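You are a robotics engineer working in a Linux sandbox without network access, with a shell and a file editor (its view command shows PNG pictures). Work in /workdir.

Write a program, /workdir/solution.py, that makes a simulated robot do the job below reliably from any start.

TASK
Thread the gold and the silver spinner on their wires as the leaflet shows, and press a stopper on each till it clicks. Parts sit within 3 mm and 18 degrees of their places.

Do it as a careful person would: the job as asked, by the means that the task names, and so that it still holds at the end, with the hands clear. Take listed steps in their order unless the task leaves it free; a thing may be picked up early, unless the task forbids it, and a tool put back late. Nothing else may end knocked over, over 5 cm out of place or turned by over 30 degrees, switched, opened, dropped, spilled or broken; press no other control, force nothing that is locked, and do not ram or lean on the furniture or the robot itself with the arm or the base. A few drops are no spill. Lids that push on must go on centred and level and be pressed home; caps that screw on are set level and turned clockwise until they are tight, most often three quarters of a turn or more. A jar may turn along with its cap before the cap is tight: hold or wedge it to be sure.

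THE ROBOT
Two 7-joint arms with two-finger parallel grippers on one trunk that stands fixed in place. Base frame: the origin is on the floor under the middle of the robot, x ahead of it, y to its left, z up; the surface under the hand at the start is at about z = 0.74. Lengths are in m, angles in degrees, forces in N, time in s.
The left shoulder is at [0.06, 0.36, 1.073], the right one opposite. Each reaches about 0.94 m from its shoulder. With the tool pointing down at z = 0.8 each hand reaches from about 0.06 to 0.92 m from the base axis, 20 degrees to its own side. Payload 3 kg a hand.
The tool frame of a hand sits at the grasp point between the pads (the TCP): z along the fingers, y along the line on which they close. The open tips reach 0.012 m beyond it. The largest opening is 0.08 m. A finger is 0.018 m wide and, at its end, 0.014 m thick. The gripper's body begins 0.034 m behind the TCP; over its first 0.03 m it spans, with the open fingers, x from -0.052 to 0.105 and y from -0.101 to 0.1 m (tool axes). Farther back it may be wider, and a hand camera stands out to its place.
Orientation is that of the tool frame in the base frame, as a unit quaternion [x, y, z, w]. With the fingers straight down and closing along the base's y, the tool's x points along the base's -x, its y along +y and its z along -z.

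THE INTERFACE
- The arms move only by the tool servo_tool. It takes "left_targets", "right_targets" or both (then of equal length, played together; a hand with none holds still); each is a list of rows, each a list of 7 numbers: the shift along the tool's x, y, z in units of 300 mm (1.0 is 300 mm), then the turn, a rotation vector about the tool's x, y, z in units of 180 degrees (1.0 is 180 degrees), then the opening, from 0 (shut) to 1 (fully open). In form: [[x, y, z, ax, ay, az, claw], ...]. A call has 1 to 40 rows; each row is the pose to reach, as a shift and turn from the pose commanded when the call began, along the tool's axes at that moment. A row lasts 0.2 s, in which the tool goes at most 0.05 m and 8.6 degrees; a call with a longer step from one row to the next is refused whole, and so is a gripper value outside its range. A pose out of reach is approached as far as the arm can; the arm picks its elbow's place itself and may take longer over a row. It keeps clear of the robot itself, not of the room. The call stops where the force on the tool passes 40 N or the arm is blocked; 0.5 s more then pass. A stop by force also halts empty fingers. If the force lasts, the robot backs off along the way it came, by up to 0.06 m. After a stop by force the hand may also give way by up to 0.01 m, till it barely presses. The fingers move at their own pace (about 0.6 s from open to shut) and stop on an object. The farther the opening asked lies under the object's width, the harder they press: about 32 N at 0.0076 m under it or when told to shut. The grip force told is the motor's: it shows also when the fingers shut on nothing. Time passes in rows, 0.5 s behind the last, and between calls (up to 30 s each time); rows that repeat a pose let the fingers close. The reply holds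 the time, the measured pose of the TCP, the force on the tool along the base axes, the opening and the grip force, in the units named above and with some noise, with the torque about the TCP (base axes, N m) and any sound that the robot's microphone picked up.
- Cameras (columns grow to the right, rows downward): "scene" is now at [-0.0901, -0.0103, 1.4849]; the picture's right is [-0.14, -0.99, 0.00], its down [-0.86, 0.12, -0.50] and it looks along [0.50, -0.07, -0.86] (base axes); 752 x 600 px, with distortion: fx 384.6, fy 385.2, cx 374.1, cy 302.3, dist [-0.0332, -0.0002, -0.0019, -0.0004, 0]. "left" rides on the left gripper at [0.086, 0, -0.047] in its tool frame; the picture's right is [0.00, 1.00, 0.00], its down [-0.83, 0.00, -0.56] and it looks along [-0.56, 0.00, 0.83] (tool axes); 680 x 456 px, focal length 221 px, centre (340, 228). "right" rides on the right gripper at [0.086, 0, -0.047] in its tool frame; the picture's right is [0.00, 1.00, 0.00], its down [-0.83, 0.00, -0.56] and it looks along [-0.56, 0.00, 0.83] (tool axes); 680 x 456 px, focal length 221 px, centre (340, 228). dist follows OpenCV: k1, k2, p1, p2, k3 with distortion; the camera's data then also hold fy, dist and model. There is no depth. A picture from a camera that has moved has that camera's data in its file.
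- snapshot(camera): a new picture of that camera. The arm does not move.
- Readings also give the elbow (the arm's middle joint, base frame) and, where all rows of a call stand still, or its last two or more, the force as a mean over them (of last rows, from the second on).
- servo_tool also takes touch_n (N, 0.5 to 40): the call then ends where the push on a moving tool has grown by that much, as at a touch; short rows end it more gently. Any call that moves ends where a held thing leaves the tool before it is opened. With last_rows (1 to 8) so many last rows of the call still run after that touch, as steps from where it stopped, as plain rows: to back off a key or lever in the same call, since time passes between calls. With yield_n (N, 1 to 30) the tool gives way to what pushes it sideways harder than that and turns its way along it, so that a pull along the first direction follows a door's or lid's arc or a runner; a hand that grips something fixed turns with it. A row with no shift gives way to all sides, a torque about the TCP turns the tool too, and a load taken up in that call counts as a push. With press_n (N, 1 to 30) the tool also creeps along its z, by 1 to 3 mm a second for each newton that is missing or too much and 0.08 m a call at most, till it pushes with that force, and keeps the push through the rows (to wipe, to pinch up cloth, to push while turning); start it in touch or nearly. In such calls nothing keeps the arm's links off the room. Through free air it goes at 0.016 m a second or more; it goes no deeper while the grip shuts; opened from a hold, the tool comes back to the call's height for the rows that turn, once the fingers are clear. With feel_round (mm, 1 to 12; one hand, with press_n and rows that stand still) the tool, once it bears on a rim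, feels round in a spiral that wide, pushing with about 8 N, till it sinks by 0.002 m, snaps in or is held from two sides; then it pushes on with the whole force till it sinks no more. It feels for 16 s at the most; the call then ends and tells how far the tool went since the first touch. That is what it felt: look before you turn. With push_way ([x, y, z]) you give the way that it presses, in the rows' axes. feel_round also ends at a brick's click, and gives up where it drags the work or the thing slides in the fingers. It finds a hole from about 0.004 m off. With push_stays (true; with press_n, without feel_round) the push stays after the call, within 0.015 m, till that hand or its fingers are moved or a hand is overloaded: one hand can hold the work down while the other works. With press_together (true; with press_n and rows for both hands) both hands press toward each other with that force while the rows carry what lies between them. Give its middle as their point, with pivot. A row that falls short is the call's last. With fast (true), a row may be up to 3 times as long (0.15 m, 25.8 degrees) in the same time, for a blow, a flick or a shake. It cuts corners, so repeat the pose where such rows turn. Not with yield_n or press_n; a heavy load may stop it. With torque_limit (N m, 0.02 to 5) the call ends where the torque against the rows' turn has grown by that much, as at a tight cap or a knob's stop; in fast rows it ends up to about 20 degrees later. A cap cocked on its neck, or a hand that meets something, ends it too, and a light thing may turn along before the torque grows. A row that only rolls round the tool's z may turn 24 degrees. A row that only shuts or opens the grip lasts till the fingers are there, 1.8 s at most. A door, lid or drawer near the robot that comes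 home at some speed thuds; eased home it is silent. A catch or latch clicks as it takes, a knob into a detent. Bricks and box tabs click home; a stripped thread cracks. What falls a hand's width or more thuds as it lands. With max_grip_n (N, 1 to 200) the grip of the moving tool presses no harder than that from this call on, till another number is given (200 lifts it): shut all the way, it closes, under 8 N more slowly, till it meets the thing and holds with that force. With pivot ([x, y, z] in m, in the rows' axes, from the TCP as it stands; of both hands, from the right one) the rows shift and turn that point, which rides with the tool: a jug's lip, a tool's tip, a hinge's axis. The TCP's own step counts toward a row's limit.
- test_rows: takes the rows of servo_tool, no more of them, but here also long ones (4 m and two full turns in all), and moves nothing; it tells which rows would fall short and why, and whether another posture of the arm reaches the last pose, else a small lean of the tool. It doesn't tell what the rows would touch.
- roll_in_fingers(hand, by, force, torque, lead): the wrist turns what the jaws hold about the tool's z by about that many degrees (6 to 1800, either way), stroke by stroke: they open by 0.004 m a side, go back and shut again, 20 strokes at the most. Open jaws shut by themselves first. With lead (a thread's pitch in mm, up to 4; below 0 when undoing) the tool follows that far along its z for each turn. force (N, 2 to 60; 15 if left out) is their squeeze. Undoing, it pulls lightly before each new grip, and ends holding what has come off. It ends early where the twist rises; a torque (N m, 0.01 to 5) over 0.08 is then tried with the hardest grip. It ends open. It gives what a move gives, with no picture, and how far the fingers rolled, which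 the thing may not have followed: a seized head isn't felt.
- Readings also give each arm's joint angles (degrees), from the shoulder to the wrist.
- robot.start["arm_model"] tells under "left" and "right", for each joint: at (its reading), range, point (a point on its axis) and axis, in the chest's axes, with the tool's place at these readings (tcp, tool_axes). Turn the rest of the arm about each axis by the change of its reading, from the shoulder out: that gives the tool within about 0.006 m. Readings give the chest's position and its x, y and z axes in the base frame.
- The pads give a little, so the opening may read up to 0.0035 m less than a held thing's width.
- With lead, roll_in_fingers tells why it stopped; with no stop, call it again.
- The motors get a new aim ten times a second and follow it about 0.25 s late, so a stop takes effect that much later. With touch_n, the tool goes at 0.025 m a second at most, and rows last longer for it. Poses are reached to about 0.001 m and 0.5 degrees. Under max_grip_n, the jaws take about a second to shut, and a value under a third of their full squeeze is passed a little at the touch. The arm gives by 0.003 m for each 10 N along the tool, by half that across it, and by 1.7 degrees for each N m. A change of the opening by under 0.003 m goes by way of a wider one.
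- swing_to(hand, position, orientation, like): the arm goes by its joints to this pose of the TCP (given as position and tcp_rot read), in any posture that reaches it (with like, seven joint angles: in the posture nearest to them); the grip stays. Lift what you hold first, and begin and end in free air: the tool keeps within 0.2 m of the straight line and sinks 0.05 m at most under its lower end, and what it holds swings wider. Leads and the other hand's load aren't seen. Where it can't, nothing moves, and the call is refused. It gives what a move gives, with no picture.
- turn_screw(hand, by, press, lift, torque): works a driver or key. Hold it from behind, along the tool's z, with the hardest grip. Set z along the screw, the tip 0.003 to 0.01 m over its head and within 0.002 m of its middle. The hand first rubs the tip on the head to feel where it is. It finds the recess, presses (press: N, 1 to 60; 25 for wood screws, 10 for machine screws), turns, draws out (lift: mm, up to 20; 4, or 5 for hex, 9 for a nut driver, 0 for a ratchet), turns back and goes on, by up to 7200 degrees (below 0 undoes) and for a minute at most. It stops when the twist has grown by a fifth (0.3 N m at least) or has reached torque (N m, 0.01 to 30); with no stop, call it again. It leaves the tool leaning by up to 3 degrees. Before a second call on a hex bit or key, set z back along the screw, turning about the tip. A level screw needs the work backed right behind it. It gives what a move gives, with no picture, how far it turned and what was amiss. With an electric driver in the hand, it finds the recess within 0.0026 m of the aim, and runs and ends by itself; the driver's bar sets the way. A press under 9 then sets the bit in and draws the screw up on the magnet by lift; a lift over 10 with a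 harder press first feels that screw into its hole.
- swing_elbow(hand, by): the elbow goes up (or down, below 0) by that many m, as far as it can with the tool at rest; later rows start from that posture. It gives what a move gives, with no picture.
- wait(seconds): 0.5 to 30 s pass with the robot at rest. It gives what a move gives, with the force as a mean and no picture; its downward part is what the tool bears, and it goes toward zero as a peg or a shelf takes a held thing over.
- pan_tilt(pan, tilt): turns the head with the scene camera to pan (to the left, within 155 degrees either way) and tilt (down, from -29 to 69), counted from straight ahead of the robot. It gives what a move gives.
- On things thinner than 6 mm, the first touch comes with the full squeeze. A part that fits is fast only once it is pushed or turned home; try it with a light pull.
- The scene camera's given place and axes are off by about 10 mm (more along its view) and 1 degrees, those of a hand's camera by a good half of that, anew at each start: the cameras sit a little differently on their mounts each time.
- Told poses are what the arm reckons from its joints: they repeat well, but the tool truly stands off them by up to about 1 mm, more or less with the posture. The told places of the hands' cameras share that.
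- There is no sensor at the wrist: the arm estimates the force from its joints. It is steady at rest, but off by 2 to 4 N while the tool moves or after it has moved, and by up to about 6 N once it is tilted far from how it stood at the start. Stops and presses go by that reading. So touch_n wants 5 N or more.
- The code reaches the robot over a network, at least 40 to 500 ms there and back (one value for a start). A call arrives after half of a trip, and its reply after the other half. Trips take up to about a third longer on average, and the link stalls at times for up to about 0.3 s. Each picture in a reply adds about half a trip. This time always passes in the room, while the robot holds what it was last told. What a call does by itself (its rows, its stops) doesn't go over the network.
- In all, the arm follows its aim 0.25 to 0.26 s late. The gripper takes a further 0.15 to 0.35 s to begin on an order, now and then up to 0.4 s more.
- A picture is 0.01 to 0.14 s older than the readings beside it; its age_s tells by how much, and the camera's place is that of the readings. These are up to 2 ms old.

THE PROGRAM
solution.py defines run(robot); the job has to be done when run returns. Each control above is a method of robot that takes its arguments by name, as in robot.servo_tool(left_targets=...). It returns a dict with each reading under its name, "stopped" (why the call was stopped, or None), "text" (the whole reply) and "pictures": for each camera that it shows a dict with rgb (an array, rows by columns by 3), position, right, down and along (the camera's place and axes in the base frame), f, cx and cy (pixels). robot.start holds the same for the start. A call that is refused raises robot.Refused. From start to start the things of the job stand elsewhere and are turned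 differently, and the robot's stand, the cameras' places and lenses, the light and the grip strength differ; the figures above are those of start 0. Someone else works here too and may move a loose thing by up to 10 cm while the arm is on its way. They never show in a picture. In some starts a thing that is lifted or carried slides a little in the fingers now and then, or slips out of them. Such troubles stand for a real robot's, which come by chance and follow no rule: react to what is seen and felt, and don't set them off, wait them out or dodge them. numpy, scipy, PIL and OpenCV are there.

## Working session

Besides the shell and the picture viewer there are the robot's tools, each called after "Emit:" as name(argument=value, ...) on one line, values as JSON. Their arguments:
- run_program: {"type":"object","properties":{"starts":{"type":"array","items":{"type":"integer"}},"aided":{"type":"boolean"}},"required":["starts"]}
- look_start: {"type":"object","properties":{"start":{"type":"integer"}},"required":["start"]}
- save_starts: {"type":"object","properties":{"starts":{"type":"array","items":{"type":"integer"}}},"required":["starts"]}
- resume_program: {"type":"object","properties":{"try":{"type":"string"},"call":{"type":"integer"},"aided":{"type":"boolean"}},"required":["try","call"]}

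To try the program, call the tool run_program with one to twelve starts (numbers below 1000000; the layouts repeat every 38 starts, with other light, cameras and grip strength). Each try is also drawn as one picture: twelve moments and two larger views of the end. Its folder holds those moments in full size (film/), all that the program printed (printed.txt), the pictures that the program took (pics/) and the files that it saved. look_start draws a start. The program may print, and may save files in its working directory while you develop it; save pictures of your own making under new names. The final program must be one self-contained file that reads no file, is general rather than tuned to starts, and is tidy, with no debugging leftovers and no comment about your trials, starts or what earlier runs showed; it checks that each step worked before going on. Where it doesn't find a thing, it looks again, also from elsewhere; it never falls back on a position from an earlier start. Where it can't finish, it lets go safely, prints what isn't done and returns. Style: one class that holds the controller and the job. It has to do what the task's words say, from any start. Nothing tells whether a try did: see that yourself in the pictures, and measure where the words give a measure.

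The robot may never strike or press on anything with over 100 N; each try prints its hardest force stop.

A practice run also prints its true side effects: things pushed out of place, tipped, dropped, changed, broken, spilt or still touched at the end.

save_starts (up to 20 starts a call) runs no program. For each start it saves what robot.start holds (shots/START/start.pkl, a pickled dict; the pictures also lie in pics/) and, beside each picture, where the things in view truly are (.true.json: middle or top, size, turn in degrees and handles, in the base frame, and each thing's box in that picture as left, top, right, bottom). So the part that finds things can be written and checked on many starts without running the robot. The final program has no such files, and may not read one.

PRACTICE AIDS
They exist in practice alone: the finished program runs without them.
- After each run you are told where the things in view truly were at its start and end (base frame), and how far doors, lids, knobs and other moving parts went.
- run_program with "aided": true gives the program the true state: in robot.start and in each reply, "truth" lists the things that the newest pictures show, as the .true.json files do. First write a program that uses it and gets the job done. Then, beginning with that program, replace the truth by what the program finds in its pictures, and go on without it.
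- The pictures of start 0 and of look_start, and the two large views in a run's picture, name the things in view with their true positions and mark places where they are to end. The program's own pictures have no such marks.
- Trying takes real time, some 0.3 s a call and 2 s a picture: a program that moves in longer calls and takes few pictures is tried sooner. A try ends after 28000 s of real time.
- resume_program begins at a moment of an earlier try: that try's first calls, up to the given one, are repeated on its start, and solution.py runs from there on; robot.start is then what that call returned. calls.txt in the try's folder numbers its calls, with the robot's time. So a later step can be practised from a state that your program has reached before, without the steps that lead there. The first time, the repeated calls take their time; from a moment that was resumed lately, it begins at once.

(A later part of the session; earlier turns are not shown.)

```bash
cd /workdir && wc -l src/*.py && ls runs | tail -8 && cat src/65_push.py
```

```text
  109 src/10_head.py
  112 src/20_shapes.py
   25 src/25_kit.py
  101 src/27_parts.py
  146 src/30_vision.py
   94 src/35_camera.py
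   56 src/40_arm.py
   76 src/50_scene.py
   56 src/52_relief.py
  246 src/55_find.py
  217 src/60_plan.py
  100 src/65_push.py
  577 src/90_job.py
 1915 total
025_start37
025_start7
026_start13
026_start15
026_start21
026_start3
026_start37
026_start6
# ---------------------------------------------------------------- planning pushes
# A stroke is a straight and level path of the tool on which a fingertip skims the ground toward a part.

PUSHING = (6 * MM, 78 * MM)  # the openings at which the fingers push together and singly
# The spans of a stroke's figures: the tool's yaw, pitch and roll, which finger leads, the heading,
# how far beside and before the part it begins (in shares of the part's size) and its length.
STROKE_SPANS = np.array([(-30, 390), (-45, 45), (-15, 15), (-1, 1), (-30, 390), (-1, 1), (0.3, 1), (0.03, 0.13)])


def rested(part, frames, ground):
    """The poses in which a part comes to rest after it was pushed to these."""
    sort, yaws = part.sort, yaw_of(frames @ inverse(part.pose) @ true_hold(part).poses[0])
    tilt = min(sort.tilts, key=lambda tilt: abs(np.cos(tilt * DEG) - part.pose[2, 2]))
    return rest_poses(sort, apply(frames, sort.middle), grid(yaws, [0], [tilt]), ground)


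def awkwardness(sort, frames, reliefs):
    """About what it would cost to pick a part up, for each of some poses that differ in place and yaw alone."""
    part = Record(sort=sort, pose=frames[0])
    held = true_hold(part)
    spin, pitch, offset = grid(both_ways(25, 25) if len(held.leaf) else [0], spaced(-105, 105, 15), [-4, 4]).T
    grips = pose(held.waist * Z, attitude(spin, pitch)) @ pose((np.outer(offset, X) - 8.5 * Z) * MM)
    grips = inverse(part.pose) @ held.poses[::2, None] @ grips
    costs = 12 * np.sin(spin * DEG) ** 2 + excess(lean_of(part.pose @ grips), 42, 55)
    usable = (costs < 6) & ~np.array([[pinches(held.leaf, grip) for grip in row] for row in grips])
    tools, jaws, least = frames[:, None] @ grips[usable], fingers(held.width, held.width + 2 * min(GAPS)), np.inf
    for hand in SIDE:
        postures = costs[usable] + strain(hand, tools)
        likely = np.arange(len(tools))[:, None], np.argsort(postures + crowding(hand, tools, jaws, reliefs, 16))[:, :5]
        least = np.minimum(least, np.min(postures[likely] + crowding(hand, tools[likely], jaws, reliefs, 300), 1, initial=1e6))
    return least


def pushed(part, paths, opening):
    """For each of some strokes, the poses through which it takes a part: the spot that is touched goes along."""
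    frames, stride = [np.tile(part.pose, (len(paths), 1, 1))], place_of(paths[:, -1] - paths[:, 0]) / 80
    for count in range(80):
        points, middle = apply(frames[-1], part.sort.outside), apply(frames[-1], part.sort.middle)
        x, y, z = np.moveaxis(apply(inverse(shifted(paths[:, 0], count * stride)), points), -1, 0)
        touched = (np.abs(x) < 9 * MM) & (np.abs(np.abs(y) - opening / 2 - 7 * MM) < 7.5 * MM) & (z < 13 * MM)
        weights = touched / np.maximum(touched.sum(1, keepdims=True), 1)
        arm = np.einsum("np,npi->ni", weights, points - middle[:, None]) * [1, 1, 0]
        turn = np.cross(arm, stride) / ((part.sort.extent / 2) ** 2 + dot(arm, arm))[:, None]
        shift = touched.any(1)[:, None] * stride - np.cross(turn, arm)
        frames.append(pose(middle + shift, rotation(turn)) @ pose(-middle) @ frames[-1])
    return np.stack(frames[::5], 1)


def strokes_for(figures, part, opening, relief):
    """The strokes that rows of figures describe, and which of them begin clear of the part and low enough to meet it."""
    yaw, pitch, roll, side, heading, aside, before, distance = figures.T
    ahead, turns = spun(heading) @ X, attitude(yaw, pitch) @ rotation(np.outer(roll * DEG, X))
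    starts = (middle_of(part) + part.sort.extent * aside[:, None] * np.cross(Z, ahead)
              - (part.sort.extent + 22 * MM) * before[:, None] * ahead)
    tools = pose(starts, turns) @ pose(np.outer(np.sign(side), (opening / 2 + 7 * MM) * Y) - 12 * MM * Z)
    paths = shifted(tools[:, None], np.linspace(0, distance[:, None] * ahead, 13, axis=1))
    jaws, cloud = fingers(opening, opening), cloud_of(part)
    tips = apply(paths, jaws[jaws[:, 2] > 11 * MM][:16])
    lifts = 1.6 * MM - headroom(relief, tips).min(1)
    paths[..., 2, 3] += lifts[:, None]
    clear = headroom(heaped(relief, [cloud + circle(4 * MM, 12)[:, None] + 4 * MM * Z]), apply(paths[:, 0], jaws[:300])) > 0
    return paths, clear & (tips[..., 2].min((1, 2)) + lifts < cloud[:, 2].max() - 6 * MM)


def rate_strokes(hand, opening, paths, costs, part, reliefs):
    """The full costs of the likelier strokes, which tell above all how hard it is to grip the part afterward."""
    jaws, ends = fingers(opening, opening), paths[:, [0, -1]]
    costs = costs + worst(strain(hand, ends) + lean_of(ends) / 20)
    some = np.flatnonzero(costs < 12)
    some = some[costs[some] + worst(crowding(hand, ends[some], jaws, reliefs, 250)) < 12][:200]
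    totals = np.full(len(paths), np.inf)
    totals[some] = [costs[index] + crowding(hand, paths[index], jaws, reliefs).max() for index in some]
    for sway in (2 * MM, -2 * MM)[:2 * len(some)]:
        astray = sway * np.cross(Z, unit(place_of(paths[some, -1:] - paths[some, :1])))
        frames = pushed(part, shifted(paths[some], astray), opening)
        jams = np.count_nonzero(clearances(reliefs[1], apply(frames, part.sort.outside)) < -2.5 * MM, axis=-1)
        idle = length(apply(frames[:, -1], part.sort.outside) - apply(part.pose, part.sort.outside)).max(1) < 10 * MM
        grip_costs = awkwardness(part.sort, rested(part, frames[:, -1], reliefs[1]), reliefs)
        totals[some] += (jams.max(1) - jams[:, 0]) / 2 + UNFIT * idle + 2 * np.log1p(grip_costs)
    return totals


def plan_push(part, reliefs, aversion):
    """A stroke that pushes a part to where it is easier to grip, or None.

    Strokes are drawn by lot, and then again and again ever closer round the best ones.
    """
    lots, (low, high), plans = np.random.default_rng(0), STROKE_SPANS.T, []
    for opening, hand in itertools.product(PUSHING, SIDE):
        figures = lots.uniform(low, high, (15000, len(low)))
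        for spread in (0.08, 0.04, 0):
            paths, usable = strokes_for(figures, part, opening, reliefs[3])
            costs = rate_strokes(hand, opening, paths, np.where(usable, aversion(hand, paths[:, 0]), np.inf), part, reliefs)
            best = np.argsort(costs)[:12]
            (start, *_, end), cost = paths[best[0]], costs[best[0]] + 20 * opening
            plans.append(Record(hand=hand, pick=Record(tool=start, opening=opening, cost=cost / 3), place=Record(tool=end)))
            figures = np.clip(lots.normal(np.tile(figures[best], (150, 1)), spread * (high - low)), low, high)
    return min((plan for plan in plans if plan.pick.cost < UNFIT / 2), key=lambda plan: plan.pick.cost, default=None)
```

```bash
cd /workdir && sed -n 1,620p src/90_job.py
```

```text
# ---------------------------------------------------------------- the job

class SpinnerJob:
    """Drives the robot through the job. A step that doesn't work raises RuntimeError and is tried anew."""

    def __init__(self, robot):
        self.robot, self.reading = robot, robot.start
        self.mounts, self.gains = {}, dict.fromkeys(SIDE, 1.0)
        for self.hand in ("right", "left"):
            self.mounts[self.hand] = inverse(self.tool()) @ told_camera(robot.start["pictures"][self.hand])
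        self.opening = 0.08
        self.bench = None
        self.surveys = 0
        self.loose = []  # sightings of the parts that lie on the bench
        self.held = None  # the sighting, in the tool frame, of the part in the fingers
        self.stacks = ([], [])  # sightings, in the jig's frame, of the parts on each wire
        self.lost = {}  # by the name of its sort, the place where a part went missing
        self.refuted = []  # sightings that a closer look didn't bear out
        self.unreached = []  # hands and the tool poses that they didn't get to
        self.abandoned = {}  # by wire, why work on it was given up
        self.pushes = []  # the sort's name for each time that a part was pushed
        self.snags = []  # clouds of points where the fingertips came down on something unforeseen

    # ------------------------------------------------------------ the controller

    def read(self, name):
        return np.array(self.reading[f"{self.hand}_{name}"])

    def tool(self):
        return pose(self.read("position"), Rotation.from_quat(self.read("tcp_rot")).as_matrix())

    def heard(self, sound):
        return sound in self.reading.get("heard", "")

    def is_at(self, goal, distance, degrees):
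        error = inverse(goal) @ self.tool()
        return length(place_of(error)) < distance and length(rotation_vector(turn_of(error))) < degrees * DEG

    def play(self, poses, **options):
        """Goes through tool poses; tells whether nothing stopped the hand."""
        rows = rows_for(self.tool(), np.array(poses), self.opening)
        self.reading = self.robot.servo_tool(**{f"{self.hand}_targets": rows}, **options)
        if self.held and self.read("gripper_width") < 3 * MM:
            name, self.held = self.held.sort.name, None
            self.lost[name] = place_of(self.tool())
            raise RuntimeError(f"the {name} is not in the fingers")
        return not self.reading["stopped"]

    def move(self, goal, step=0.045, **options):
        """Goes straight to a tool pose and comes to rest. A tiny turn is left out, as it would only shake the tool."""
        if self.is_at(goal, np.inf, 0.8):
            goal = pose(place_of(goal), turn_of(self.tool()))
        for _ in range(3):
            poses = way(self.hand, self.tool(), goal, step)
            if len(poses) <= 20:
                return self.play([*poses, goal, goal], **options)
            if not self.play(poses[:20], **options):
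                break
        return False

    def shift(self, vector, step=0.01, **options):
        return self.move(shifted(self.tool(), vector), step, **options)

    def settle(self, goal):
        """Takes out what is left of the error in the tool's place."""
        for _ in range(3):
            if not self.is_at(goal, 0.45 * MM, np.inf):
                self.shift(place_of(goal) - place_of(self.tool()), 2 * MM)

    def reach(self, goal, step=0.045, **options):
        """Goes straight to a tool pose and makes sure that the hand got there."""
        if not (self.move(goal, step, **options) and self.is_at(goal, 5 * MM, 3)):
            self.unreached.append((self.hand, goal))
            raise RuntimeError(f"the {self.hand} hand didn't arrive ({self.reading['stopped'] or 'it fell short'})")

    def travel(self, goal):
        """Goes to a tool pose over whatever is in the way."""
        for stop in plan_route(self.hand, self.tool(), goal, self.opening, self.reliefs()[14])[:-1]:
            if not (self.is_at(stop, 3 * MM, 1) or np.allclose(stop, goal) or self.move(stop)):
                raise RuntimeError(f"the {self.hand} hand was stopped on its way ({self.reading['stopped']})")
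        self.reach(goal)

    def set_jaws(self, opening, **options):
        self.opening = opening
        self.play([self.tool()] * 3, **options)

    def let_go(self, opening):
        self.held = None
        self.set_jaws(opening)
        self.shift(30 * MM * Z)

    def withdraw(self, station=PARK):
        """Rises and goes by the joints to a station, which also keeps the elbow from drifting toward the wall."""
        self.shift(max(1.0 - self.tool()[2, 3], 0) * Z, 0.045)
        goal = own_side(self.hand, *station)
        self.reading = self.robot.swing_to(hand=self.hand, position=place_of(goal).tolist(), like=EASY_POSTURE,
                                           orientation=Rotation.from_matrix(turn_of(goal)).as_quat().tolist())

    def use(self, hand):
        if hand != self.hand:
            self.withdraw()
            self.hand = hand

    def look(self):
        picture = self.robot.snapshot(camera=self.hand)["pictures"][self.hand]
        return self.view_of(picture, self.tool())

    def view_of(self, picture, tool):
        rgb = np.uint8(np.minimum(picture["rgb"] * self.gains[self.hand], 255))
        return make_view({**picture, "rgb": rgb}, tool, self.mounts[self.hand], self.read("gripper_width"))

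    def aversion(self, hand, tools):
        """The cost of changing hands, of turning the tool, and of poses like those that weren't reached."""
        def turn_from(tool):
            return np.arccos(np.clip((np.sum(turn_of(tools) * turn_of(tool), axis=(-1, -2)) - 1) / 2, -1, 1)) / DEG

        costs = np.minimum(turn_from(self.tool()) / 100, 0.4) if hand == self.hand else 0.8
        for its_hand, tool in self.unreached:
            near = (its_hand == hand) & (length((place_of(tools) - place_of(tool))[..., :2]) < 0.03)
            costs = costs + near * excess(turn_from(tool), 20, 10)
        return costs

    def can_reach(self, goal):
        """Asks the robot whether the hand gets to a tool pose from above."""
        above = shifted(goal, max(0.95 - goal[2, 3], 0) * Z)
        rows = rows_for(self.tool(), np.array([*way(self.hand, self.tool(), above)[::-3][::-1], goal]), 0.04)
        if "fall short" in self.robot.test_rows(**{f"{self.hand}_targets": rows})["text"]:
            self.unreached.append((self.hand, goal))
            return False
        return True

    def choose_stance(self, tools, costs, width, reliefs):
        """The best of some tool poses that the robot says it can reach."""
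        for _ in range(8):
            stance = best_stance(self.hand, tools, costs + strain(self.hand, tools) + self.aversion(self.hand, tools),
                                 width, reliefs)
            if not stance:
                break
            if self.can_reach(stance.tool):
                return stance
        raise RuntimeError(f"there is no room for the {self.hand} hand")

    def look_at(self, place, height, earlier=(), side=X, leeway=180):
        """A view of a place with the tool that high over it: from within some degrees of a side, but unlike the earlier ones."""
        yaw, pitch, retreat = grid(np.arange(0, 360, 15), [-25, 0, 25], [0, 0.03, 0.07, 0.12]).T
        homeward = unit(place_of(own_side(self.hand, *HOME)) - place)
        tools = pose(place + height * Z + np.outer(retreat, homeward), attitude(yaw, pitch))
        sides = unit(tools[:, :3, 0] * [1, 1, 0])
        costs = np.abs(pitch) / 15 + retreat / 0.02 + excess(angle_between(sides, side) / DEG, leeway, leeway + 100)
        costs += sum(excess(dot(sides, unit(view.tool[:3, 0] * [1, 1, 0])), -0.3, 0.7) for view in earlier)
        self.opening = 0.0 if self.held else WIDE
        self.travel(self.choose_stance(tools, costs, 0.036, self.reliefs()).tool)
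        return self.look()

    # ------------------------------------------------------------ knowing the bench

    def reliefs(self, without=None, wires=(0, 1)):
        clouds = [cloud_of(part) for part in self.loose if part is not without] + self.snags
        clouds += [apply(self.bench.jig, cloud_of(part)) for part in sum(self.stacks, []) if part is not without]
        return obstacles(self.bench, clouds, wires)

    def survey(self):
        """Looks the bench over with both hands, each time from somewhat other places, and finds what lies on it."""
        sway = np.sin(self.surveys * np.array([2.1, 4.0, 0, 1.3, 2.6])) * [0.02, 0.05, 0, 25, 8]
        self.surveys += 1
        views = []
        for hand in sorted(SIDE, key=lambda hand: (hand == self.hand) == (self.bench is None)):
            self.use(hand)
            self.opening = 0.08
            shots = []
            for station in SURVEY:
                (self.pass_by if self.bench else self.move)(own_side(hand, *(station + sway)))
                shots.append((self.robot.snapshot(camera=hand)["pictures"][hand], self.tool()))
            if not self.bench:
                self.mounts[hand] = true_mount([self.view_of(*shot) for shot in shots], self.opening)
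                self.gains[hand] *= table_white([self.view_of(*shot) for shot in shots])
            views += [self.view_of(*shot) for shot in shots]
        if not self.bench:
            self.find_bench(views)
        self.check_jig(views[-1])
        wanted = [sorts[wire] for wire in (0, 1) for sorts in STEPS[len(self.stacks[wire]):]]
        self.loose = find_parts(wanted, views, self.bench, self.refuted)

    def pass_by(self, station):
        """Goes as near to a place to look from as there is room for."""
        reliefs = self.reliefs()
        stations = way(self.hand, own_side(self.hand, *HOME), station, 0.02)
        stance = best_stance(self.hand, stations, np.linspace(1, 0, len(stations)), 0.066, reliefs)
        for stop in plan_route(self.hand, self.tool(), stance.tool, self.opening, reliefs[14]):
            if not self.is_at(stop, 3 * MM, 1):
                self.move(stop)

    def find_bench(self, views):
        self.bench = find_fixtures([view for k, view in enumerate(views) if k % len(SURVEY) in (0, 3, 5)])
        if not self.bench:
            raise RuntimeError("the jig, the boards and the leaflet don't all show")
        self.place_jig(self.bench.jig)

    def jig_form(self, topmost=0):
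        return jig_shape([len(stack) for stack in self.stacks], topmost)

    def place_jig(self, jig):
        self.bench.jig = jig
        self.bench.ground = ground_of(self.bench)

    def check_jig(self, view):
        """Tells whether a view shows the jig elsewhere than it was, and takes note if so."""
        jig, quality = find_jig(view, self.jig_form(), self.bench.jig)
        moved = quality > 0.5 and quality > fit(self.jig_form(), self.bench.jig, [view], FLAT)[1] + 0.1
        if moved:
            self.place_jig(jig)
        return moved

    def fit_jig(self, views):
        """Fits the jig's pose to close views; tells whether they show it where it was, and seeks it if not.

        The topmost parts on the wires stand in for the labels where those are out of the picture.
        """
        form, least = pictured(self.jig_form(), self.bench.jig, views[-1]), 0.42
        if len(form.creases) < 20:
            form, least = pictured(self.jig_form(2), self.bench.jig, views[-1]), 0.3
        jig, quality = fit(form, self.bench.jig, views, [MM, MM, 0, 0, 0, DEG], reach=4)
        if quality > least:
            self.place_jig(jig)
        elif not self.check_jig(views[-1]):
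            self.seek_jig()
        return quality > least

    def seek_jig(self):
        views = []
        for _ in range(4):
            views.append(self.look_at(place_of(self.bench.jig), 0.24, views))
            self.check_jig(views[-1])
            jig, quality = fit(self.jig_form(), self.bench.jig, views[-1:], FLAT, reach=5)
            if quality > 0.4:
                return self.place_jig(jig)
        raise RuntimeError("the jig doesn't show")

    def search_near(self, place, sort):
        """Looks for a part on the bench round a place."""
        views = []
        for _ in range(3):
            views.append(self.look_at(np.array([*place[:2], TABLE]), 0.16, views))
        self.loose = find_parts([sort], views, self.bench, self.refuted, self.loose, place)

    def locate(self, sort):
        """A sighting of a loose part of that sort. One that isn't known is sought where it was lost, then everywhere."""
        if sort.name in self.lost:
            self.search_near(self.lost.pop(sort.name), sort)
        for last in (False, False, True):
            parts = [part for part in self.loose if part.sort is sort]
            if parts:
                return max(parts, key=lambda part: part.rating)
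            if not last:
                self.survey()
        raise LookupError(f"the {sort.name} isn't to be seen")

    def forget(self, part):
        self.loose = [other for other in self.loose if other is not part]
        self.snags = []

    def lose(self, part):
        self.forget(part)
        self.lost[part.sort.name] = middle_of(part)

    # ------------------------------------------------------------ picking up

    def plan(self, planner, *arguments):
        """The best of a planner's plans that the robot says it can follow, or None."""
        for _ in range(8):
            plan = planner(*arguments, self.aversion)
            if not plan:
                break
            self.use(plan.hand)
            if self.can_reach(plan.pick.tool) and self.can_reach(plan.place.tool):
                return plan
        return None

    def goal_on(self, wire):
        return wire_goal(self.bench.jig, wire, len(self.stacks[wire]), self.reliefs(wires=[1 - wire]))

    def options(self, part, wire):
        """What can be done with a part, each with its cost over that of the grip: it is threaded at once or,
        if it lies awkwardly, first laid on a free patch of the table or pushed out of its corner."""
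        reliefs = self.reliefs(without=part)
        yield "thread", 0, self.plan(plan_carry, [true_hold(part)], reliefs, self.goal_on(wire))
        upturned = part.sort.family == "stopper" and part.pose[2, 2] < -0.7
        patch = table_goal(self.bench, self.reliefs(), place_of(part.pose), 0.02, 90 * upturned)
        yield "lay", 4, self.plan(plan_carry, rough_holds(part), reliefs, patch)
        yield "push", 6 + 2 * self.pushes.count(part.sort.name), self.plan(plan_push, part, reliefs)

    def choose_plan(self, part, wire):
        best = None
        for deed, extra, plan in self.options(part, wire):
            if plan and (not best or plan.pick.cost + extra < best.cost):
                best = altered(plan, deed=deed, cost=plan.pick.cost + extra)
            if best and best.cost < extra + 6:
                break
        if not best:
            self.lose(part)
            raise RuntimeError(f"there is no way to grip the {part.sort.name}")
        self.use(best.hand)
        return best

    def observe(self, part, view, views):
        """Adds a view to those of a loose part and brings its sighting up to date."""
        if self.tool()[2, 3] > TABLE + 0.09 and self.check_jig(view):
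            raise RuntimeError("the jig has been moved")
        newest = windows([view], middle_of(part), part.sort.extent + 20 * MM)
        views += newest
        if clear_views(part, newest, self.bench.ground):
            sort, clear = part.sort, clear_views(part, views, self.bench.ground)
            seen = rated(sort, sight(sort, middle_of(part), clear, self.bench, 5 * MM).pose, clear, evenly_lit=False)
            if seen.rating < 0.2 or score(sort.shape, seen.pose[None], newest)[0] < 0.14:
                self.refuted.append(part)
                self.lose(part)
                raise RuntimeError(f"the {part.sort.name} isn't where it was seen")
            part.pose, part.rating = seen.pose, seen.rating

    def lookout(self, plan, height):
        """The tool pose at that height over a plan's grip, or higher if the wide open fingers need it."""
        tool = shifted(plan.pick.tool, height * Z)
        return shifted(tool, max(3 * MM - headroom(self.reliefs()[3], apply(tool, fingers(0, WIDE))), 0) * Z)

    def examine(self, part, plan, views):
        """Comes down toward a part while looking at it, and looks from other sides too if that leaves a doubt."""
        self.opening = WIDE
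        for height in (0.1, 0.055, 0.02):
            self.travel(self.lookout(plan, height))
            self.observe(part, self.look(), views)
        for _ in range(7 - len(views)):
            if in_doubt(part, views, self.bench):
                self.observe(part, self.look_at(middle_of(part), 30 * MM, views[2:]), views)

    def approach(self, part, wire):
        """Brings a hand just over a part, with a fresh sighting of it; returns the plan for it."""
        plan, views = self.choose_plan(part, wire), {hand: [] for hand in SIDE}
        for _ in range(3):
            self.examine(part, plan, views[plan.hand])
            plan = self.choose_plan(part, wire)
            if self.is_at(self.lookout(plan, 0.02), 12 * MM, 17):
                return plan
        self.travel(self.lookout(plan, 0.02))
        return plan

    def descend(self, tool, opening):
        """Lowers the fingers to a tool pose, feeling for anything that is in their way."""
        self.opening = opening
        self.reach(shifted(tool, max(self.tool()[2, 3] - tool[2, 3], 0) * Z))
        if not self.move(shifted(tool, 3 * MM * Z), 5 * MM, touch_n=8):
            jaws = fingers(opening, opening)
            self.snags.append(apply(self.tool(), jaws[jaws[:, 2] > 11 * MM]))
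            raise RuntimeError("the fingers met something on their way down")
        self.shift(place_of(tool) - place_of(self.tool()), 1.5 * MM)

    def pick_up(self, part, plan):
        """Grips a part and lifts it clear."""
        exact = plan.deed == "thread"
        self.descend(plan.pick.tool, plan.pick.opening)
        self.forget(part)
        frame = plan.pick.tool @ inverse(plan.grip) if exact else part.pose
        self.held = altered(part, pose=inverse(self.tool()) @ frame)
        self.set_jaws(0)
        if exact and abs(self.read("gripper_width") + 1.3 * MM - plan.width) > 2 * MM:
            self.let_go(plan.pick.opening)
            self.loose.append(part)
            raise RuntimeError(f"the fingers didn't close squarely on the {part.sort.name}")
        self.held.pose[1, 3] *= not exact
        self.shift(25 * MM * Z, 5 * MM)

    def push(self, part, plan):
        """Feels for the ground beside a part, and skims along it to push the part."""
        self.descend(shifted(plan.pick.tool, 2 * MM * Z), plan.pick.opening)
        self.pushes.append(part.sort.name)
        self.creep(5 * MM, MM, 3.5)
        self.shift(1.5 * MM * Z)
        self.shift(place_of(plan.place.tool - plan.pick.tool), 5 * MM, touch_n=9)
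        self.lose(altered(part, pose=pushed(part, np.array([[plan.pick.tool, self.tool()]]), self.opening)[0, -1]))
        self.shift(3 * MM * unit(place_of(plan.pick.tool - plan.place.tool)))
        self.shift(30 * MM * Z)

    def set_down(self, tool):
        """Lays the held part on the table under a tool pose."""
        lowest = apply(tool, np.vstack([cloud_of(self.held), fingers(0, 0.03)]))[:, 2].min()
        landing = shifted(tool, (TABLE + MM - lowest) * Z)
        self.travel(shifted(landing, (15 * MM + self.held.sort.extent) * Z))
        self.move(landing, 4 * MM, touch_n=6)
        self.loose.append(altered(self.held, pose=self.tool() @ self.held.pose))
        self.let_go(self.read("gripper_width") + 14 * MM)

    # ------------------------------------------------------------ threading

    def check_seat(self, view):
        """Takes note if a view shows that the held part has slid or turned between the pads."""
        fits = [sight_in_hand(self.held, view, *freedom) for freedom in ((MM, 0), (6 * MM, 0), (6 * MM, 20))]
        best = np.argmax([seen.rating - doubt for seen, doubt in zip(fits, (0, 0.12, 0.27))])
        if best:
            self.held = fits[best]

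    def aim(self, wire):
        """Brings the held part just over a wire's tip, measuring both; returns where to let it go."""
        sort = self.held.sort
        for _ in range(4):
            goal = self.goal_on(wire)
            place = self.choose_stance(goal.poses @ inverse(self.held.pose), goal.costs, 2 * sort.radius, goal.reliefs)
            place.height, place.spin = goal.heights[place.index], goal.spins[place.index]
            self.travel(self.over_wire(wire, place, WIRE_TIP + sort.half + 45 * MM))
            views = [self.look()]
            if self.fit_jig(views):
                self.reach(self.over_wire(wire, place, WIRE_TIP + sort.half + 10 * MM), 0.012)
                views.append(self.look())
                self.check_seat(views[-1])
                if self.fit_jig(views):
                    return place
        raise RuntimeError(f"the {sort.name} can't be brought over its wire")

    def over_wire(self, wire, place, height):
        """The tool pose that puts the held part on a wire's axis at that height."""
        return on_wire(self.bench.jig, wire, height, place.spin) @ inverse(self.held.pose)

    def creep(self, depth, step, most):
        """Steps down until something pushes back with that force or snaps; tells whether nothing did."""
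        rest, count = self.read("wrist_force"), int(np.ceil(depth / step))
        for _ in range(count):
            self.shift(-depth / count * Z)
            push = self.read("wrist_force") - rest
            if max(push[2], length(push[:2]) / 1.5) > most or self.heard("snap"):
                return False
        return True

    def start_on_wire(self, wire):
        """Feels the held part's bore onto a wire; returns where to let it go."""
        place, sort = self.aim(wire), self.held.sort
        for along, across in ((0, 0), (1.8, 0), (-1.8, 0), (0, 1.8), (0, -1.8)):
            sideways = self.tool()[:3, 1]
            start = shifted(self.over_wire(wire, place, WIRE_TIP + sort.half + 2 * MM),
                            (along * np.cross(sideways, Z) + across * sideways) * MM)
            self.move(start, 3 * MM)
            self.settle(start)
            if self.creep((7.5 if sort.family == "stopper" else 10) * MM, 2.1 * MM, 4):
                return place
            self.move(shifted(start, 4 * MM * Z), 4 * MM)
            self.check_seat(self.look())
        raise RuntimeError(f"the {sort.name} doesn't go onto its wire")

    def thread(self, wire):
        """Slides the held part down a wire, or presses it on until it clicks if it is a stopper; returns its spin."""
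        place = self.start_on_wire(wire)
        depth = self.tool()[2, 3] - self.over_wire(wire, place, place.height)[2, 3]
        if self.held.sort.family == "stopper":
            self.creep(depth + 7 * MM, MM, 15)
            if not self.heard("snap"):
                raise RuntimeError("the stopper didn't click")
        else:
            self.shift(-depth * Z, 4 * MM, touch_n=7)
        self.let_go(place.opening)
        return place.spin

    def inspect(self, wire, step, spin=0.0):
        """Tells whether a step's part shows on its wire, and notes how it and the blade sit; spin is the blade's."""
        views = []
        for _ in range(4):
            tip = on_wire(self.bench.jig, wire, WIRE_TIP, spin)
            views.append(self.look_at(place_of(tip), 30 * MM, views, tip[:3, 0], 105 if step < BLADE_STEP else 45))
            self.fit_jig(views[-1:])
            for seen_step in sorted({min(step, BLADE_STEP), step}):
                part = sight_on_wire(seen_step, wire, self.bench.jig, views[-1:])
                if shown := part.rating > (0.28 if seen_step == BLADE_STEP else 0.2):
                    self.stacks[wire][seen_step:seen_step + 1] = [altered(part, pose=inverse(self.bench.jig) @ part.pose)]
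            if shown:
                return True
        return False

    def blade_spin(self, wire):
        """By how many degrees a wire's blade, if it has one, is turned from pointing outward."""
        for blade in self.stacks[wire][BLADE_STEP:]:
            leaf = apply(inverse(on_wire(np.eye(4), wire, 0)) @ blade.pose, LEAF_WAIST)
            return np.arctan2(leaf[1], leaf[0]) / DEG
        return 0.0

    def turn_blade(self, wire):
        """Swings a wire's blade toward pointing outward, with the open fingers as a fork."""
        blade, spin = self.stacks[wire][BLADE_STEP], self.blade_spin(wire)
        aim = spin - np.clip(spin, -90, 90)
        arc = on_wire(self.bench.jig, wire, blade.pose[2, 3], spaced(spin, aim - FORK_LAG * np.sign(spin), 5))
        reliefs, jaws = self.reliefs(without=blade), fingers(0.025, 0.036)
        forks = [(hand, arc @ pose(FORK, attitude(yaw))) for hand in SIDE for yaw in (0, 180)]
        costs = [np.max(strain(hand, tools) + self.aversion(hand, tools) + crowding(hand, tools, jaws, reliefs))
                 for hand, tools in forks]
        hand, tools = forks[np.argmin(costs)]
        if min(costs) > UNFIT:
            raise RuntimeError(f"there is no room to turn the {WIRES[wire]} blade")
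        self.use(hand)
        self.opening = 0.036
        self.travel(shifted(tools[0], 45 * MM * Z))
        self.reach(tools[0], 5 * MM, touch_n=7)
        self.set_jaws(0.025)
        self.play(tools, touch_n=8)
        self.let_go(0.036)
        self.inspect(wire, BLADE_STEP, aim)

    def add_part(self, wire):
        """One try at putting the next part on a wire."""
        step = len(self.stacks[wire])
        sort = STEPS[step][wire]
        if abs(self.read("joint angles")[2]) > 25:
            self.withdraw(HOME)
        part = self.locate(sort)
        plan = self.approach(part, wire)
        if plan.deed == "push":
            return self.push(part, plan)
        self.pick_up(part, plan)
        if plan.deed == "lay":
            self.set_down(plan.place.tool)
        elif not self.inspect(wire, step, self.thread(wire) * (step == BLADE_STEP)):
            self.lost[sort.name] = place_of(on_wire(self.bench.jig, wire, 0))
            raise RuntimeError(f"the {sort.name} isn't on its wire")

    def recover(self):
        """Gets the hand free and empty after a mishap."""
        if not self.held:
            self.set_jaws(max(self.opening, 12 * MM))
        self.shift(np.clip(0.95 - self.tool()[2, 3], 0, 0.05) * Z)
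        if self.held:
            goal = table_goal(self.bench, self.reliefs(), place_of(self.tool()), 0.05, 0)
            self.set_down(self.choose_stance(goal.poses @ pose(turn=FINGERS_DOWN), 0, 0.025, goal.reliefs).tool)

    def attempt(self, action, *arguments):
        """Carries out an action and tells whether it worked; if it didn't, the hand is made free again."""
        for tries, deed in enumerate([lambda: action(*arguments)] + 3 * [self.recover]):
            try:
                deed()
                return tries == 0
            except (RuntimeError, self.robot.Refused) as trouble:
                print(f"Setback: {trouble}.")
        return False

    def do_step(self, step, wire):
        """Gets a step's part onto a wire, and has that wire's blade point outward afterward."""
        try:
            for _ in range(10):
                if wire not in self.abandoned and len(self.stacks[wire]) == step:
                    self.attempt(self.add_part, wire)
        except LookupError as trouble:
            self.abandoned[wire] = trouble
        if len(self.stacks[wire]) == step:
            self.abandoned.setdefault(wire, "too many tries went wrong")
        for _ in range(6):
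            if abs(self.blade_spin(wire)) > 8:
                self.attempt(self.turn_blade, wire)

    def review(self, wire):
        """Looks at a finished spinner once more, and reopens its last step if the stopper isn't there."""
        if len(self.stacks[wire]) == len(STEPS) and not self.inspect(wire, len(STEPS) - 1, self.blade_spin(wire)):
            self.lost[self.stacks[wire].pop().sort.name] = place_of(self.bench.jig)

    def report(self):
        for wire, name in enumerate(WIRES):
            if wire in self.abandoned:
                missing = ", ".join(sorts[wire].name for sorts in STEPS[len(self.stacks[wire]):])
                print(f"Not done: the {name} spinner lacks its {missing}, because {self.abandoned[wire]}.")
            if abs(self.blade_spin(wire)) > 18:
                print(f"Not done: the {name} blade doesn't point outward.")

    def run(self):
        for step, wire in itertools.product(range(len(STEPS)), (0, 1)):
            self.do_step(step, wire)
        for wire in (1, 0):
            self.attempt(self.review, wire)
            self.do_step(len(STEPS) - 1, wire)
        if not self.attempt(self.withdraw):
            self.attempt(self.withdraw, HOME)
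        self.report()


def run(robot):
    SpinnerJob(robot).run()
```

```bash
cd /workdir && cat src/10_head.py src/20_shapes.py src/25_kit.py src/27_parts.py
```

```text
"""Threads the gold and the silver pike spinner on the jig's wires and caps them.

All lengths are in metres and all poses are 4 x 4 matrices in the base frame,
unless a name or a docstring says otherwise.
"""
import itertools
from types import SimpleNamespace as Record

import cv2
import numpy as np
from scipy import ndimage
from scipy.optimize import least_squares
from scipy.spatial.transform import Rotation

MM = 1e-3
DEG = np.pi / 180
X, Y, Z = np.eye(3)
TABLE = 0.74


# ---------------------------------------------------------------- geometry

def dot(a, b):
    return np.einsum("...i,...i->...", a, b)


def length(vector):
    return np.sqrt(dot(vector, vector))


def unit(vector):
    return vector / (length(vector)[..., None] + 1e-12)


def rotation(vector):
    return Rotation.from_rotvec(vector).as_matrix()


def spun(degrees):
    """Turns about z."""
    return rotation(np.multiply.outer(degrees, DEG * Z))


def rotation_vector(matrix):
    return Rotation.from_matrix(matrix).as_rotvec()


def angle_between(a, b):
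    return np.arccos(np.clip(dot(unit(a), unit(b)), -1, 1))


def pose(place=(0, 0, 0), turn=np.eye(3)):
    """One pose, or a batch of them if the place or the turn is a batch."""
    place, turn = np.asarray(place, float), np.asarray(turn, float)
    result = np.zeros(np.broadcast_shapes(place.shape[:-1], turn.shape[:-2]) + (4, 4))
    result[..., :3, :3], result[..., :3, 3], result[..., 3, 3] = turn, place, 1
    return result


def place_of(frame):
    return frame[..., :3, 3]


def turn_of(frame):
    return frame[..., :3, :3]


def yaw_of(frame):
    """The degrees by which a frame's y is turned about the vertical."""
    return np.arctan2(-frame[..., 0, 1], frame[..., 1, 1]) / DEG


def transposed(matrices):
    return np.ascontiguousarray(np.swapaxes(matrices, -1, -2))


def inverse(frame):
    return np.linalg.inv(frame)


def apply(frame, points):
    """Carries a point or rows of points out of a frame, or out of each of a batch."""
    points = np.asarray(points, float)
    if points.ndim == 1:
        return turn_of(frame) @ points + place_of(frame)
    return points @ transposed(turn_of(frame)) + place_of(frame)[..., None, :]


def shifted(frame, shift):
    return pose(place_of(frame) + shift, turn_of(frame))


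def altered(record, **changes):
    return Record(**{**vars(record), **changes})


def grid(*axes):
    return np.stack(np.meshgrid(*axes, indexing="ij"), -1).reshape(-1, len(axes))


def spaced(low, high, step):
    return np.linspace(low, high, 1 + int(np.ceil(np.linalg.norm(np.subtract(high, low)) / step)))


def square(half, step):
    """Points that fill a level square."""
    return grid(*[spaced(-half, half, step)] * 2, [0])


# ---------------------------------------------------------------- shapes
# A shape is what a thing shows of itself as edges. Its makers take millimetres.
# A crease row: point, tangent, the normals of two faces, and the least cosine
# between one of these and the line of sight at which the crease is seen.
# A flank row (the side of a turned part): centre, radius, normal (outward, up).

def line(start, end, count, face=Z, least=-1.0):
    start, end = np.array(start, float), np.array(end, float)
    return [[*(start + (end - start) * (k + 0.5) / count) * MM, *unit(end - start), *face, *-face, least]
            for k in range(count)]


def frame_lines(corners, step):
    return [row for a, b in zip(corners, np.roll(corners, -1, axis=0))
            for row in line(a, b, max(2, round(np.linalg.norm(b - a) / step)))]


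def rectangle(x, y, z, half_x, half_y, step):
    return frame_lines([(x + i * half_x, y + j * half_y, z) for i, j in ((-1, -1), (1, -1), (1, 1), (-1, 1))], step)


def ring(radius, z, slopes, count, least=0.1):
    """A circle round the z axis; slopes are the elevations of its two faces' normals in degrees."""
    rows = []
    for angle in (np.arange(count) + 0.5) * 2 * np.pi / count:
        out = np.cos(angle) * X + np.sin(angle) * Y
        first, second = (np.cos(s * DEG) * out + np.sin(s * DEG) * Z for s in slopes)
        rows.append([*(radius * out + z * Z) * MM, *np.cross(Z, out), *first, *second, least])
    return rows


def flank(profile, step, x=0.0):
    """The side of a turned part from its profile of (radius, z) pairs, bottom first."""
    rows = []
    for low, high in itertools.pairwise(np.array(profile, float)):
        count = max(1, round(np.linalg.norm(high - low) / step))
        widening, rise = unit(high - low)
        for radius, z in low + np.outer((np.arange(count) + 0.5) / count, high - low):
            rows.append([x * MM, 0, z * MM, radius * MM, rise, -widening])
    return rows


def shape(creases=(), flanks=(), ball=0.0, stripes=()):
    """Stripes are crease rows that show as thin dark lines."""
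    return Record(creases=np.reshape([*stripes, *creases], (-1, 13)), stripes=len(stripes),
                  flanks=np.reshape(flanks, (-1, 6)), ball=ball * MM)


def outline(form, poses, eye):
    """For a batch of poses: edge points, the normals of their planes of sight, and which are seen."""
    eye = np.einsum("bji,bj->bi", turn_of(poses), eye - place_of(poses))[:, None]
    rows = form.creases
    sight = unit(eye - rows[:, :3])
    points = [np.broadcast_to(rows[:, :3], sight.shape)]
    normals = [np.cross(rows[:, 3:6], sight)]
    seen = [np.maximum(dot(sight, rows[:, 6:9]), dot(sight, rows[:, 9:12])) > rows[:, 12]]
    if len(form.flanks):
        centre, (radius, outward, upward) = form.flanks[:, :3], form.flanks[:, 3:].T
        reach = eye - centre
        toward = unit(reach * [1, 1, 0])
        cosine = (radius - upward * reach[..., 2] / outward) / np.hypot(reach[..., 0], reach[..., 1])
        sine = np.sqrt(np.clip(1 - cosine ** 2, 0, 1))
        for side in (-1, 1):
            out = np.clip(cosine, -1, 1)[..., None] * toward + sine[..., None] * (toward @ spun(side * 90))
            points.append(centre + radius[:, None] * out)
            normals.append(outward[:, None] * out + upward[:, None] * Z)
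            seen.append(sine > 0.3)
    if form.ball:
        toward = unit(eye)
        first = unit(np.cross(toward, Z + 1e-3 * X))
        angles = np.arange(28)[:, None] * 2 * np.pi / 28
        sine = form.ball / np.linalg.norm(eye, axis=-1, keepdims=True)
        out = sine * toward + np.sqrt(np.abs(1 - sine ** 2)) * (np.cos(angles) * first
                                                               + np.sin(angles) * np.cross(toward, first))
        points.append(form.ball * out)
        normals.append(out)
        seen.append(np.abs(out[..., 2]) < 0.92)
    return (apply(poses, np.concatenate(points, 1)),
            np.concatenate(normals, 1) @ transposed(turn_of(poses)), np.concatenate(seen, 1))


def turned(profile):
    """Points that cover a turned solid densely, from its profile of (radius, z) pairs."""
    radius, z = np.vstack([spaced(low, high, 0.7) for low, high in itertools.pairwise(profile)]).T
    turns = rotation(np.outer(spaced(0, 2 * np.pi, 0.7 / radius.max()), Z))
    return apply(pose(turn=turns), np.outer(radius, X) + np.outer(z, Z)).reshape(-1, 3) * MM


def block(low, high, step):
    """Points that cover the faces of a box."""
    points = grid(*(spaced(a, b, step) for a, b in zip(low, high)))
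    return points[np.any((points == low) | (points == high), axis=1)] * MM


def circle(radius, count):
    return radius * spun(np.arange(count) * 360 / count) @ X


def drum(radius, low, high, step):
    """Points that cover the side of a cylinder round the z axis."""
    return np.vstack([circle(radius, 24) + z * Z for z in spaced(low, high, step)]) * MM


def sparse(points, count=None):
    """So many of the points, or all, in such an order that the first ones are spread as widely as can be."""
    chosen, distance = [], np.full(len(points), np.inf)
    for _ in range(count or len(points)):
        chosen.append(points[distance.argmax()])
        distance = np.minimum(distance, np.linalg.norm(points - chosen[-1], axis=1))
    return np.array(chosen)


# ---------------------------------------------------------------- the bench

def pads_shape(opening):
    edges = np.array([[(9.5, 2, 9.1), (9.5, 7, 9.1)], [(9.5, 9.08, 7), (9.5, 9.08, -4.5)],
                      [(7.5, 8.15, -5.9), (-6.5, 8.15, -5.9)], [(-8.1, 2, -5.9), (-8.1, 7, -5.9)]])
    return shape([row for side in (-1, 1) for start, end in (edges + Y * opening / 2 / MM) * [1, side, 1]
                  for row in line(start, end, 6)])


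def leaflet_panel(left, right, bottom, top, step):
    return frame_lines([u * X + v * LEAFLET_UP for u, v in ((left, bottom), (right, bottom), (right, top), (left, top))],
                       step)


WIRE_X, WIRE_TIP, CHUCK_TOP = 55 * MM, 143 * MM, 47 * MM
LEAFLET_UP = rotation(-30 * DEG * X) @ Z
# The pegs of the right board in millimetres (x, y, top); the left board mirrors them.
PEGS = np.array([(-60, 45, 28), (0, -25, 28), (0, 45, 28), (55, 45, 60), (-60, -25, 38), (60, -25, 27), (-60, -65, 29)])

TABLE_SHAPE = shape(line((-400, -590, 0), (-400, 440, 0), 30) + line((-240, 600, 0), (380, 600, 0), 20)
                    + line((-390, -600, 0), (380, -600, 0), 20))
LEAFLET_SHAPE = shape(leaflet_panel(-210.5, 210.5, 5.5, 320, 30) + leaflet_panel(9.3, 192.4, 16, 84.8, 15))
BOARD_SHAPE = shape(rectangle(0, 0, 7, 99.8, 89.6, 12) + rectangle(0, -79.2, 7.6, 42.7, 7.2, 12))


# ---------------------------------------------------------------- the kit
# A part's frame has its origin in the middle of the bore, and z up along the bore as it sits on the wire.

def family(name, profile, form, mouths, tilts, leaf=np.empty((0, 3)), waist=0.0):
    """What parts of one form share. Mouths are the open ends (1 is the top), tilts the turns about y at
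    which such a part rests, and the waist is the height at which it is gripped."""
    core, half = turned([(1.5, profile[0][1]), *profile, (1.5, profile[-1][1])]), profile[-1][1]
    outside = sparse(np.vstack([core, leaf]), 80)
    middle = (outside.min(0) + outside.max(0)) / 2 * bool(len(leaf))
    inside = sparse(leaf if len(leaf) else core, 40)
    bores = [row for end in mouths for row in ring(1.6, end * (half - 0.9), (end * 90,) * 2, 10, least=0.6)]
    return Record(family=name, profile=profile, shape=form, core=core, leaf=leaf, mouths=mouths, tilts=tilts, waist=waist * MM,
                  detail=altered(form, creases=np.vstack([form.creases, bores])),
                  half=half * MM, radius=max(profile)[0] * MM, outside=outside, middle=middle,
                  inside=0.6 * inside + 0.4 * inside.mean(0), extent=np.linalg.norm(outside - middle, axis=1).max())


def bead(radius, half):
    profile = [(np.sqrt(radius ** 2 - z ** 2), z) for z in np.linspace(-half, half, 9)]
    return family("bead", profile, shape(ball=radius - 0.2), [1, -1], [0])


def body():
    profile = [(5.3, -13), (6.7, -11), (6.8, -8), (6.75, -4), (6.45, 0), (5.85, 4), (4.95, 8), (2.9, 13)]
    form = shape(ring(2.9, 13, (25, 90), 12) + ring(5.3, -13, (-20, -90), 14), flank(profile, 1.5),
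                 stripes=ring(6.7, -8, (0, 0), 28, least=0.15) + ring(6.7, -4, (0, 0), 28, least=0.15))
    return family("body", profile, form, [1, -1], [0, 90], waist=-5)


def stopper():
    form = shape(ring(4.1, 6.5, (45, 90), 14) + ring(5.9, 4.4, (0, 45), 18) + ring(5.9, -6.0, (0, -90), 18),
                 flank([(5.9, -5), (5.9, 4)], 1.5))
    return family("stopper", [(6, -6.5), (6, 4.4), (4.1, 6.5)], form, [-1], [0, 90, 180])


def leaf_points(angles, share=1.0):
    """Points round a blade's leaf in millimetres, at a share of its width."""
    return ([8.6, 0, 0.65] + np.outer(1 - np.cos(angles), [11.1, 0, -17.75])
            + np.outer(share * 11.93 * np.sin(angles) * (1 - 0.23 * np.cos(angles)), Y))


def blade():
    sleeve = [(3.9, -5.4), (3.9, 5.4)]
    corners = leaf_points(np.linspace(0.25, 2 * np.pi - 0.25, 49))
    face = unit(np.cross(corners[24] - corners[0], Y))
    rim = [row for start, end in itertools.pairwise(corners) for row in line(start, end, 1, face, least=0.15)]
    form = shape(rim + ring(3.9, 5.4, (0, 90), 12) + ring(3.9, -5.4, (0, -90), 12), flank(sleeve, 2))
    leaf = [leaf_points(np.linspace(0, np.pi, 90), share) * MM for share in np.linspace(-1, 1, 35)]
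    return family("blade", sleeve, form, [1, -1], [-40, 120], np.vstack([*leaf, block((4, -1, 0), (9, 1, 2), 0.7)]))


def kind(name, its_family, colour):
    """A kind of part; its colour is its usual tint against the table, which varies more if it gleams."""
    return Record(name=f"{name} {its_family.family}", colour=np.array(colour), gleam=its_family.family == "blade",
                  **vars(its_family))


LARGE, MIDDLE, SMALL, BODY, BLADE = bead(8, 7.4), bead(7, 6.4), bead(6, 5.3), body(), blade()
LEAF_WAIST = np.array([22, 0, -20.7]) * MM
# How a resting blade may lean, by itself or on a board's edge: yaw, roll and tilt in degrees.
BLADE_LEANS = np.array([(0, 0, 0), (0, -14, 0), (0, 14, 0), (0, 0, -11), (0, 0, 11)])
WIRES = ("gold", "silver")
# The leaflet's steps: what goes on the gold wire and what on the silver one.
STEPS = [
    (kind("red", LARGE, (-0.8, 1.3, 0.9)), kind("green", LARGE, (-0.6, -0.8, 0.35))),
    (kind("brass", BODY, (-0.75, 0.3, 1.25)), kind("nickel", BODY, (-0.25, 0.05, 0.15))),
    (kind("yellow", MIDDLE, (-0.1, 0.2, 1.6)), kind("white", MIDDLE, (0.3, 0.0, 0.0))),
    (kind("black", SMALL, (-1.3, 0.15, 0.2)), kind("blue", SMALL, (-0.75, -0.3, -0.8))),
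    (kind("gold", BLADE, (-0.45, 0.3, 1.35)), kind("silver", BLADE, (-0.1, 0.05, 0.1))),
    (kind("orange", SMALL, (-0.5, 0.8, 1.15)), kind("pink", SMALL, (-0.2, 0.7, 0.0))),
    (kind("grey", stopper(), (-0.3, 0.0, -0.1)),) * 2,
]
BLADE_STEP, DROOP = 4, 9 * DEG
FORK = np.array([18, 0, -1]) * MM  # where the TCP is, in a blade's frame, when the fingers straddle its leaf
FORK_LAG = 8  # the degrees by which the leaf trails the fingers that swing it


def on_wire(jig, wire, height, spin=0.0):
    """The pose of a part on a wire; at spin 0 (degrees) its x points outward, as a blade's has to."""
    return jig @ pose(turn=rotation(np.pi * (1 - wire) * Z)) @ pose(WIRE_X * X + np.multiply.outer(height, Z), spun(spin))


def seat_height(step):
    """How high over the table the middle of a step's part ends."""
    if STEPS[step][0].family == "stopper":
        return WIRE_TIP - 2.5 * MM
    return CHUCK_TOP + sum(2 * sort.half for sort, _ in STEPS[:step]) + STEPS[step][0].half


def jig_shape(counts=(0, 0), topmost=0):
    """The jig's labels and, with so many parts on each wire, its bare end and so many of the topmost parts."""
    labels, flanks = [], []
    for x, count in zip((-55, 55), counts):
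        labels += rectangle(x, -25.4, 25.2, 32.25, 9.72, 5)
        if count < len(STEPS):
            flanks += flank([(1, seat_height(count - 1) / MM + 8 if count else 55), (1, 141)], 3, x)
        for step in range(max(count - topmost, 0), count):
            flanks += flank(np.add(STEPS[step][0].profile, [-0.1, seat_height(step) / MM]), 2, x)
    return shape(labels, flanks)
```

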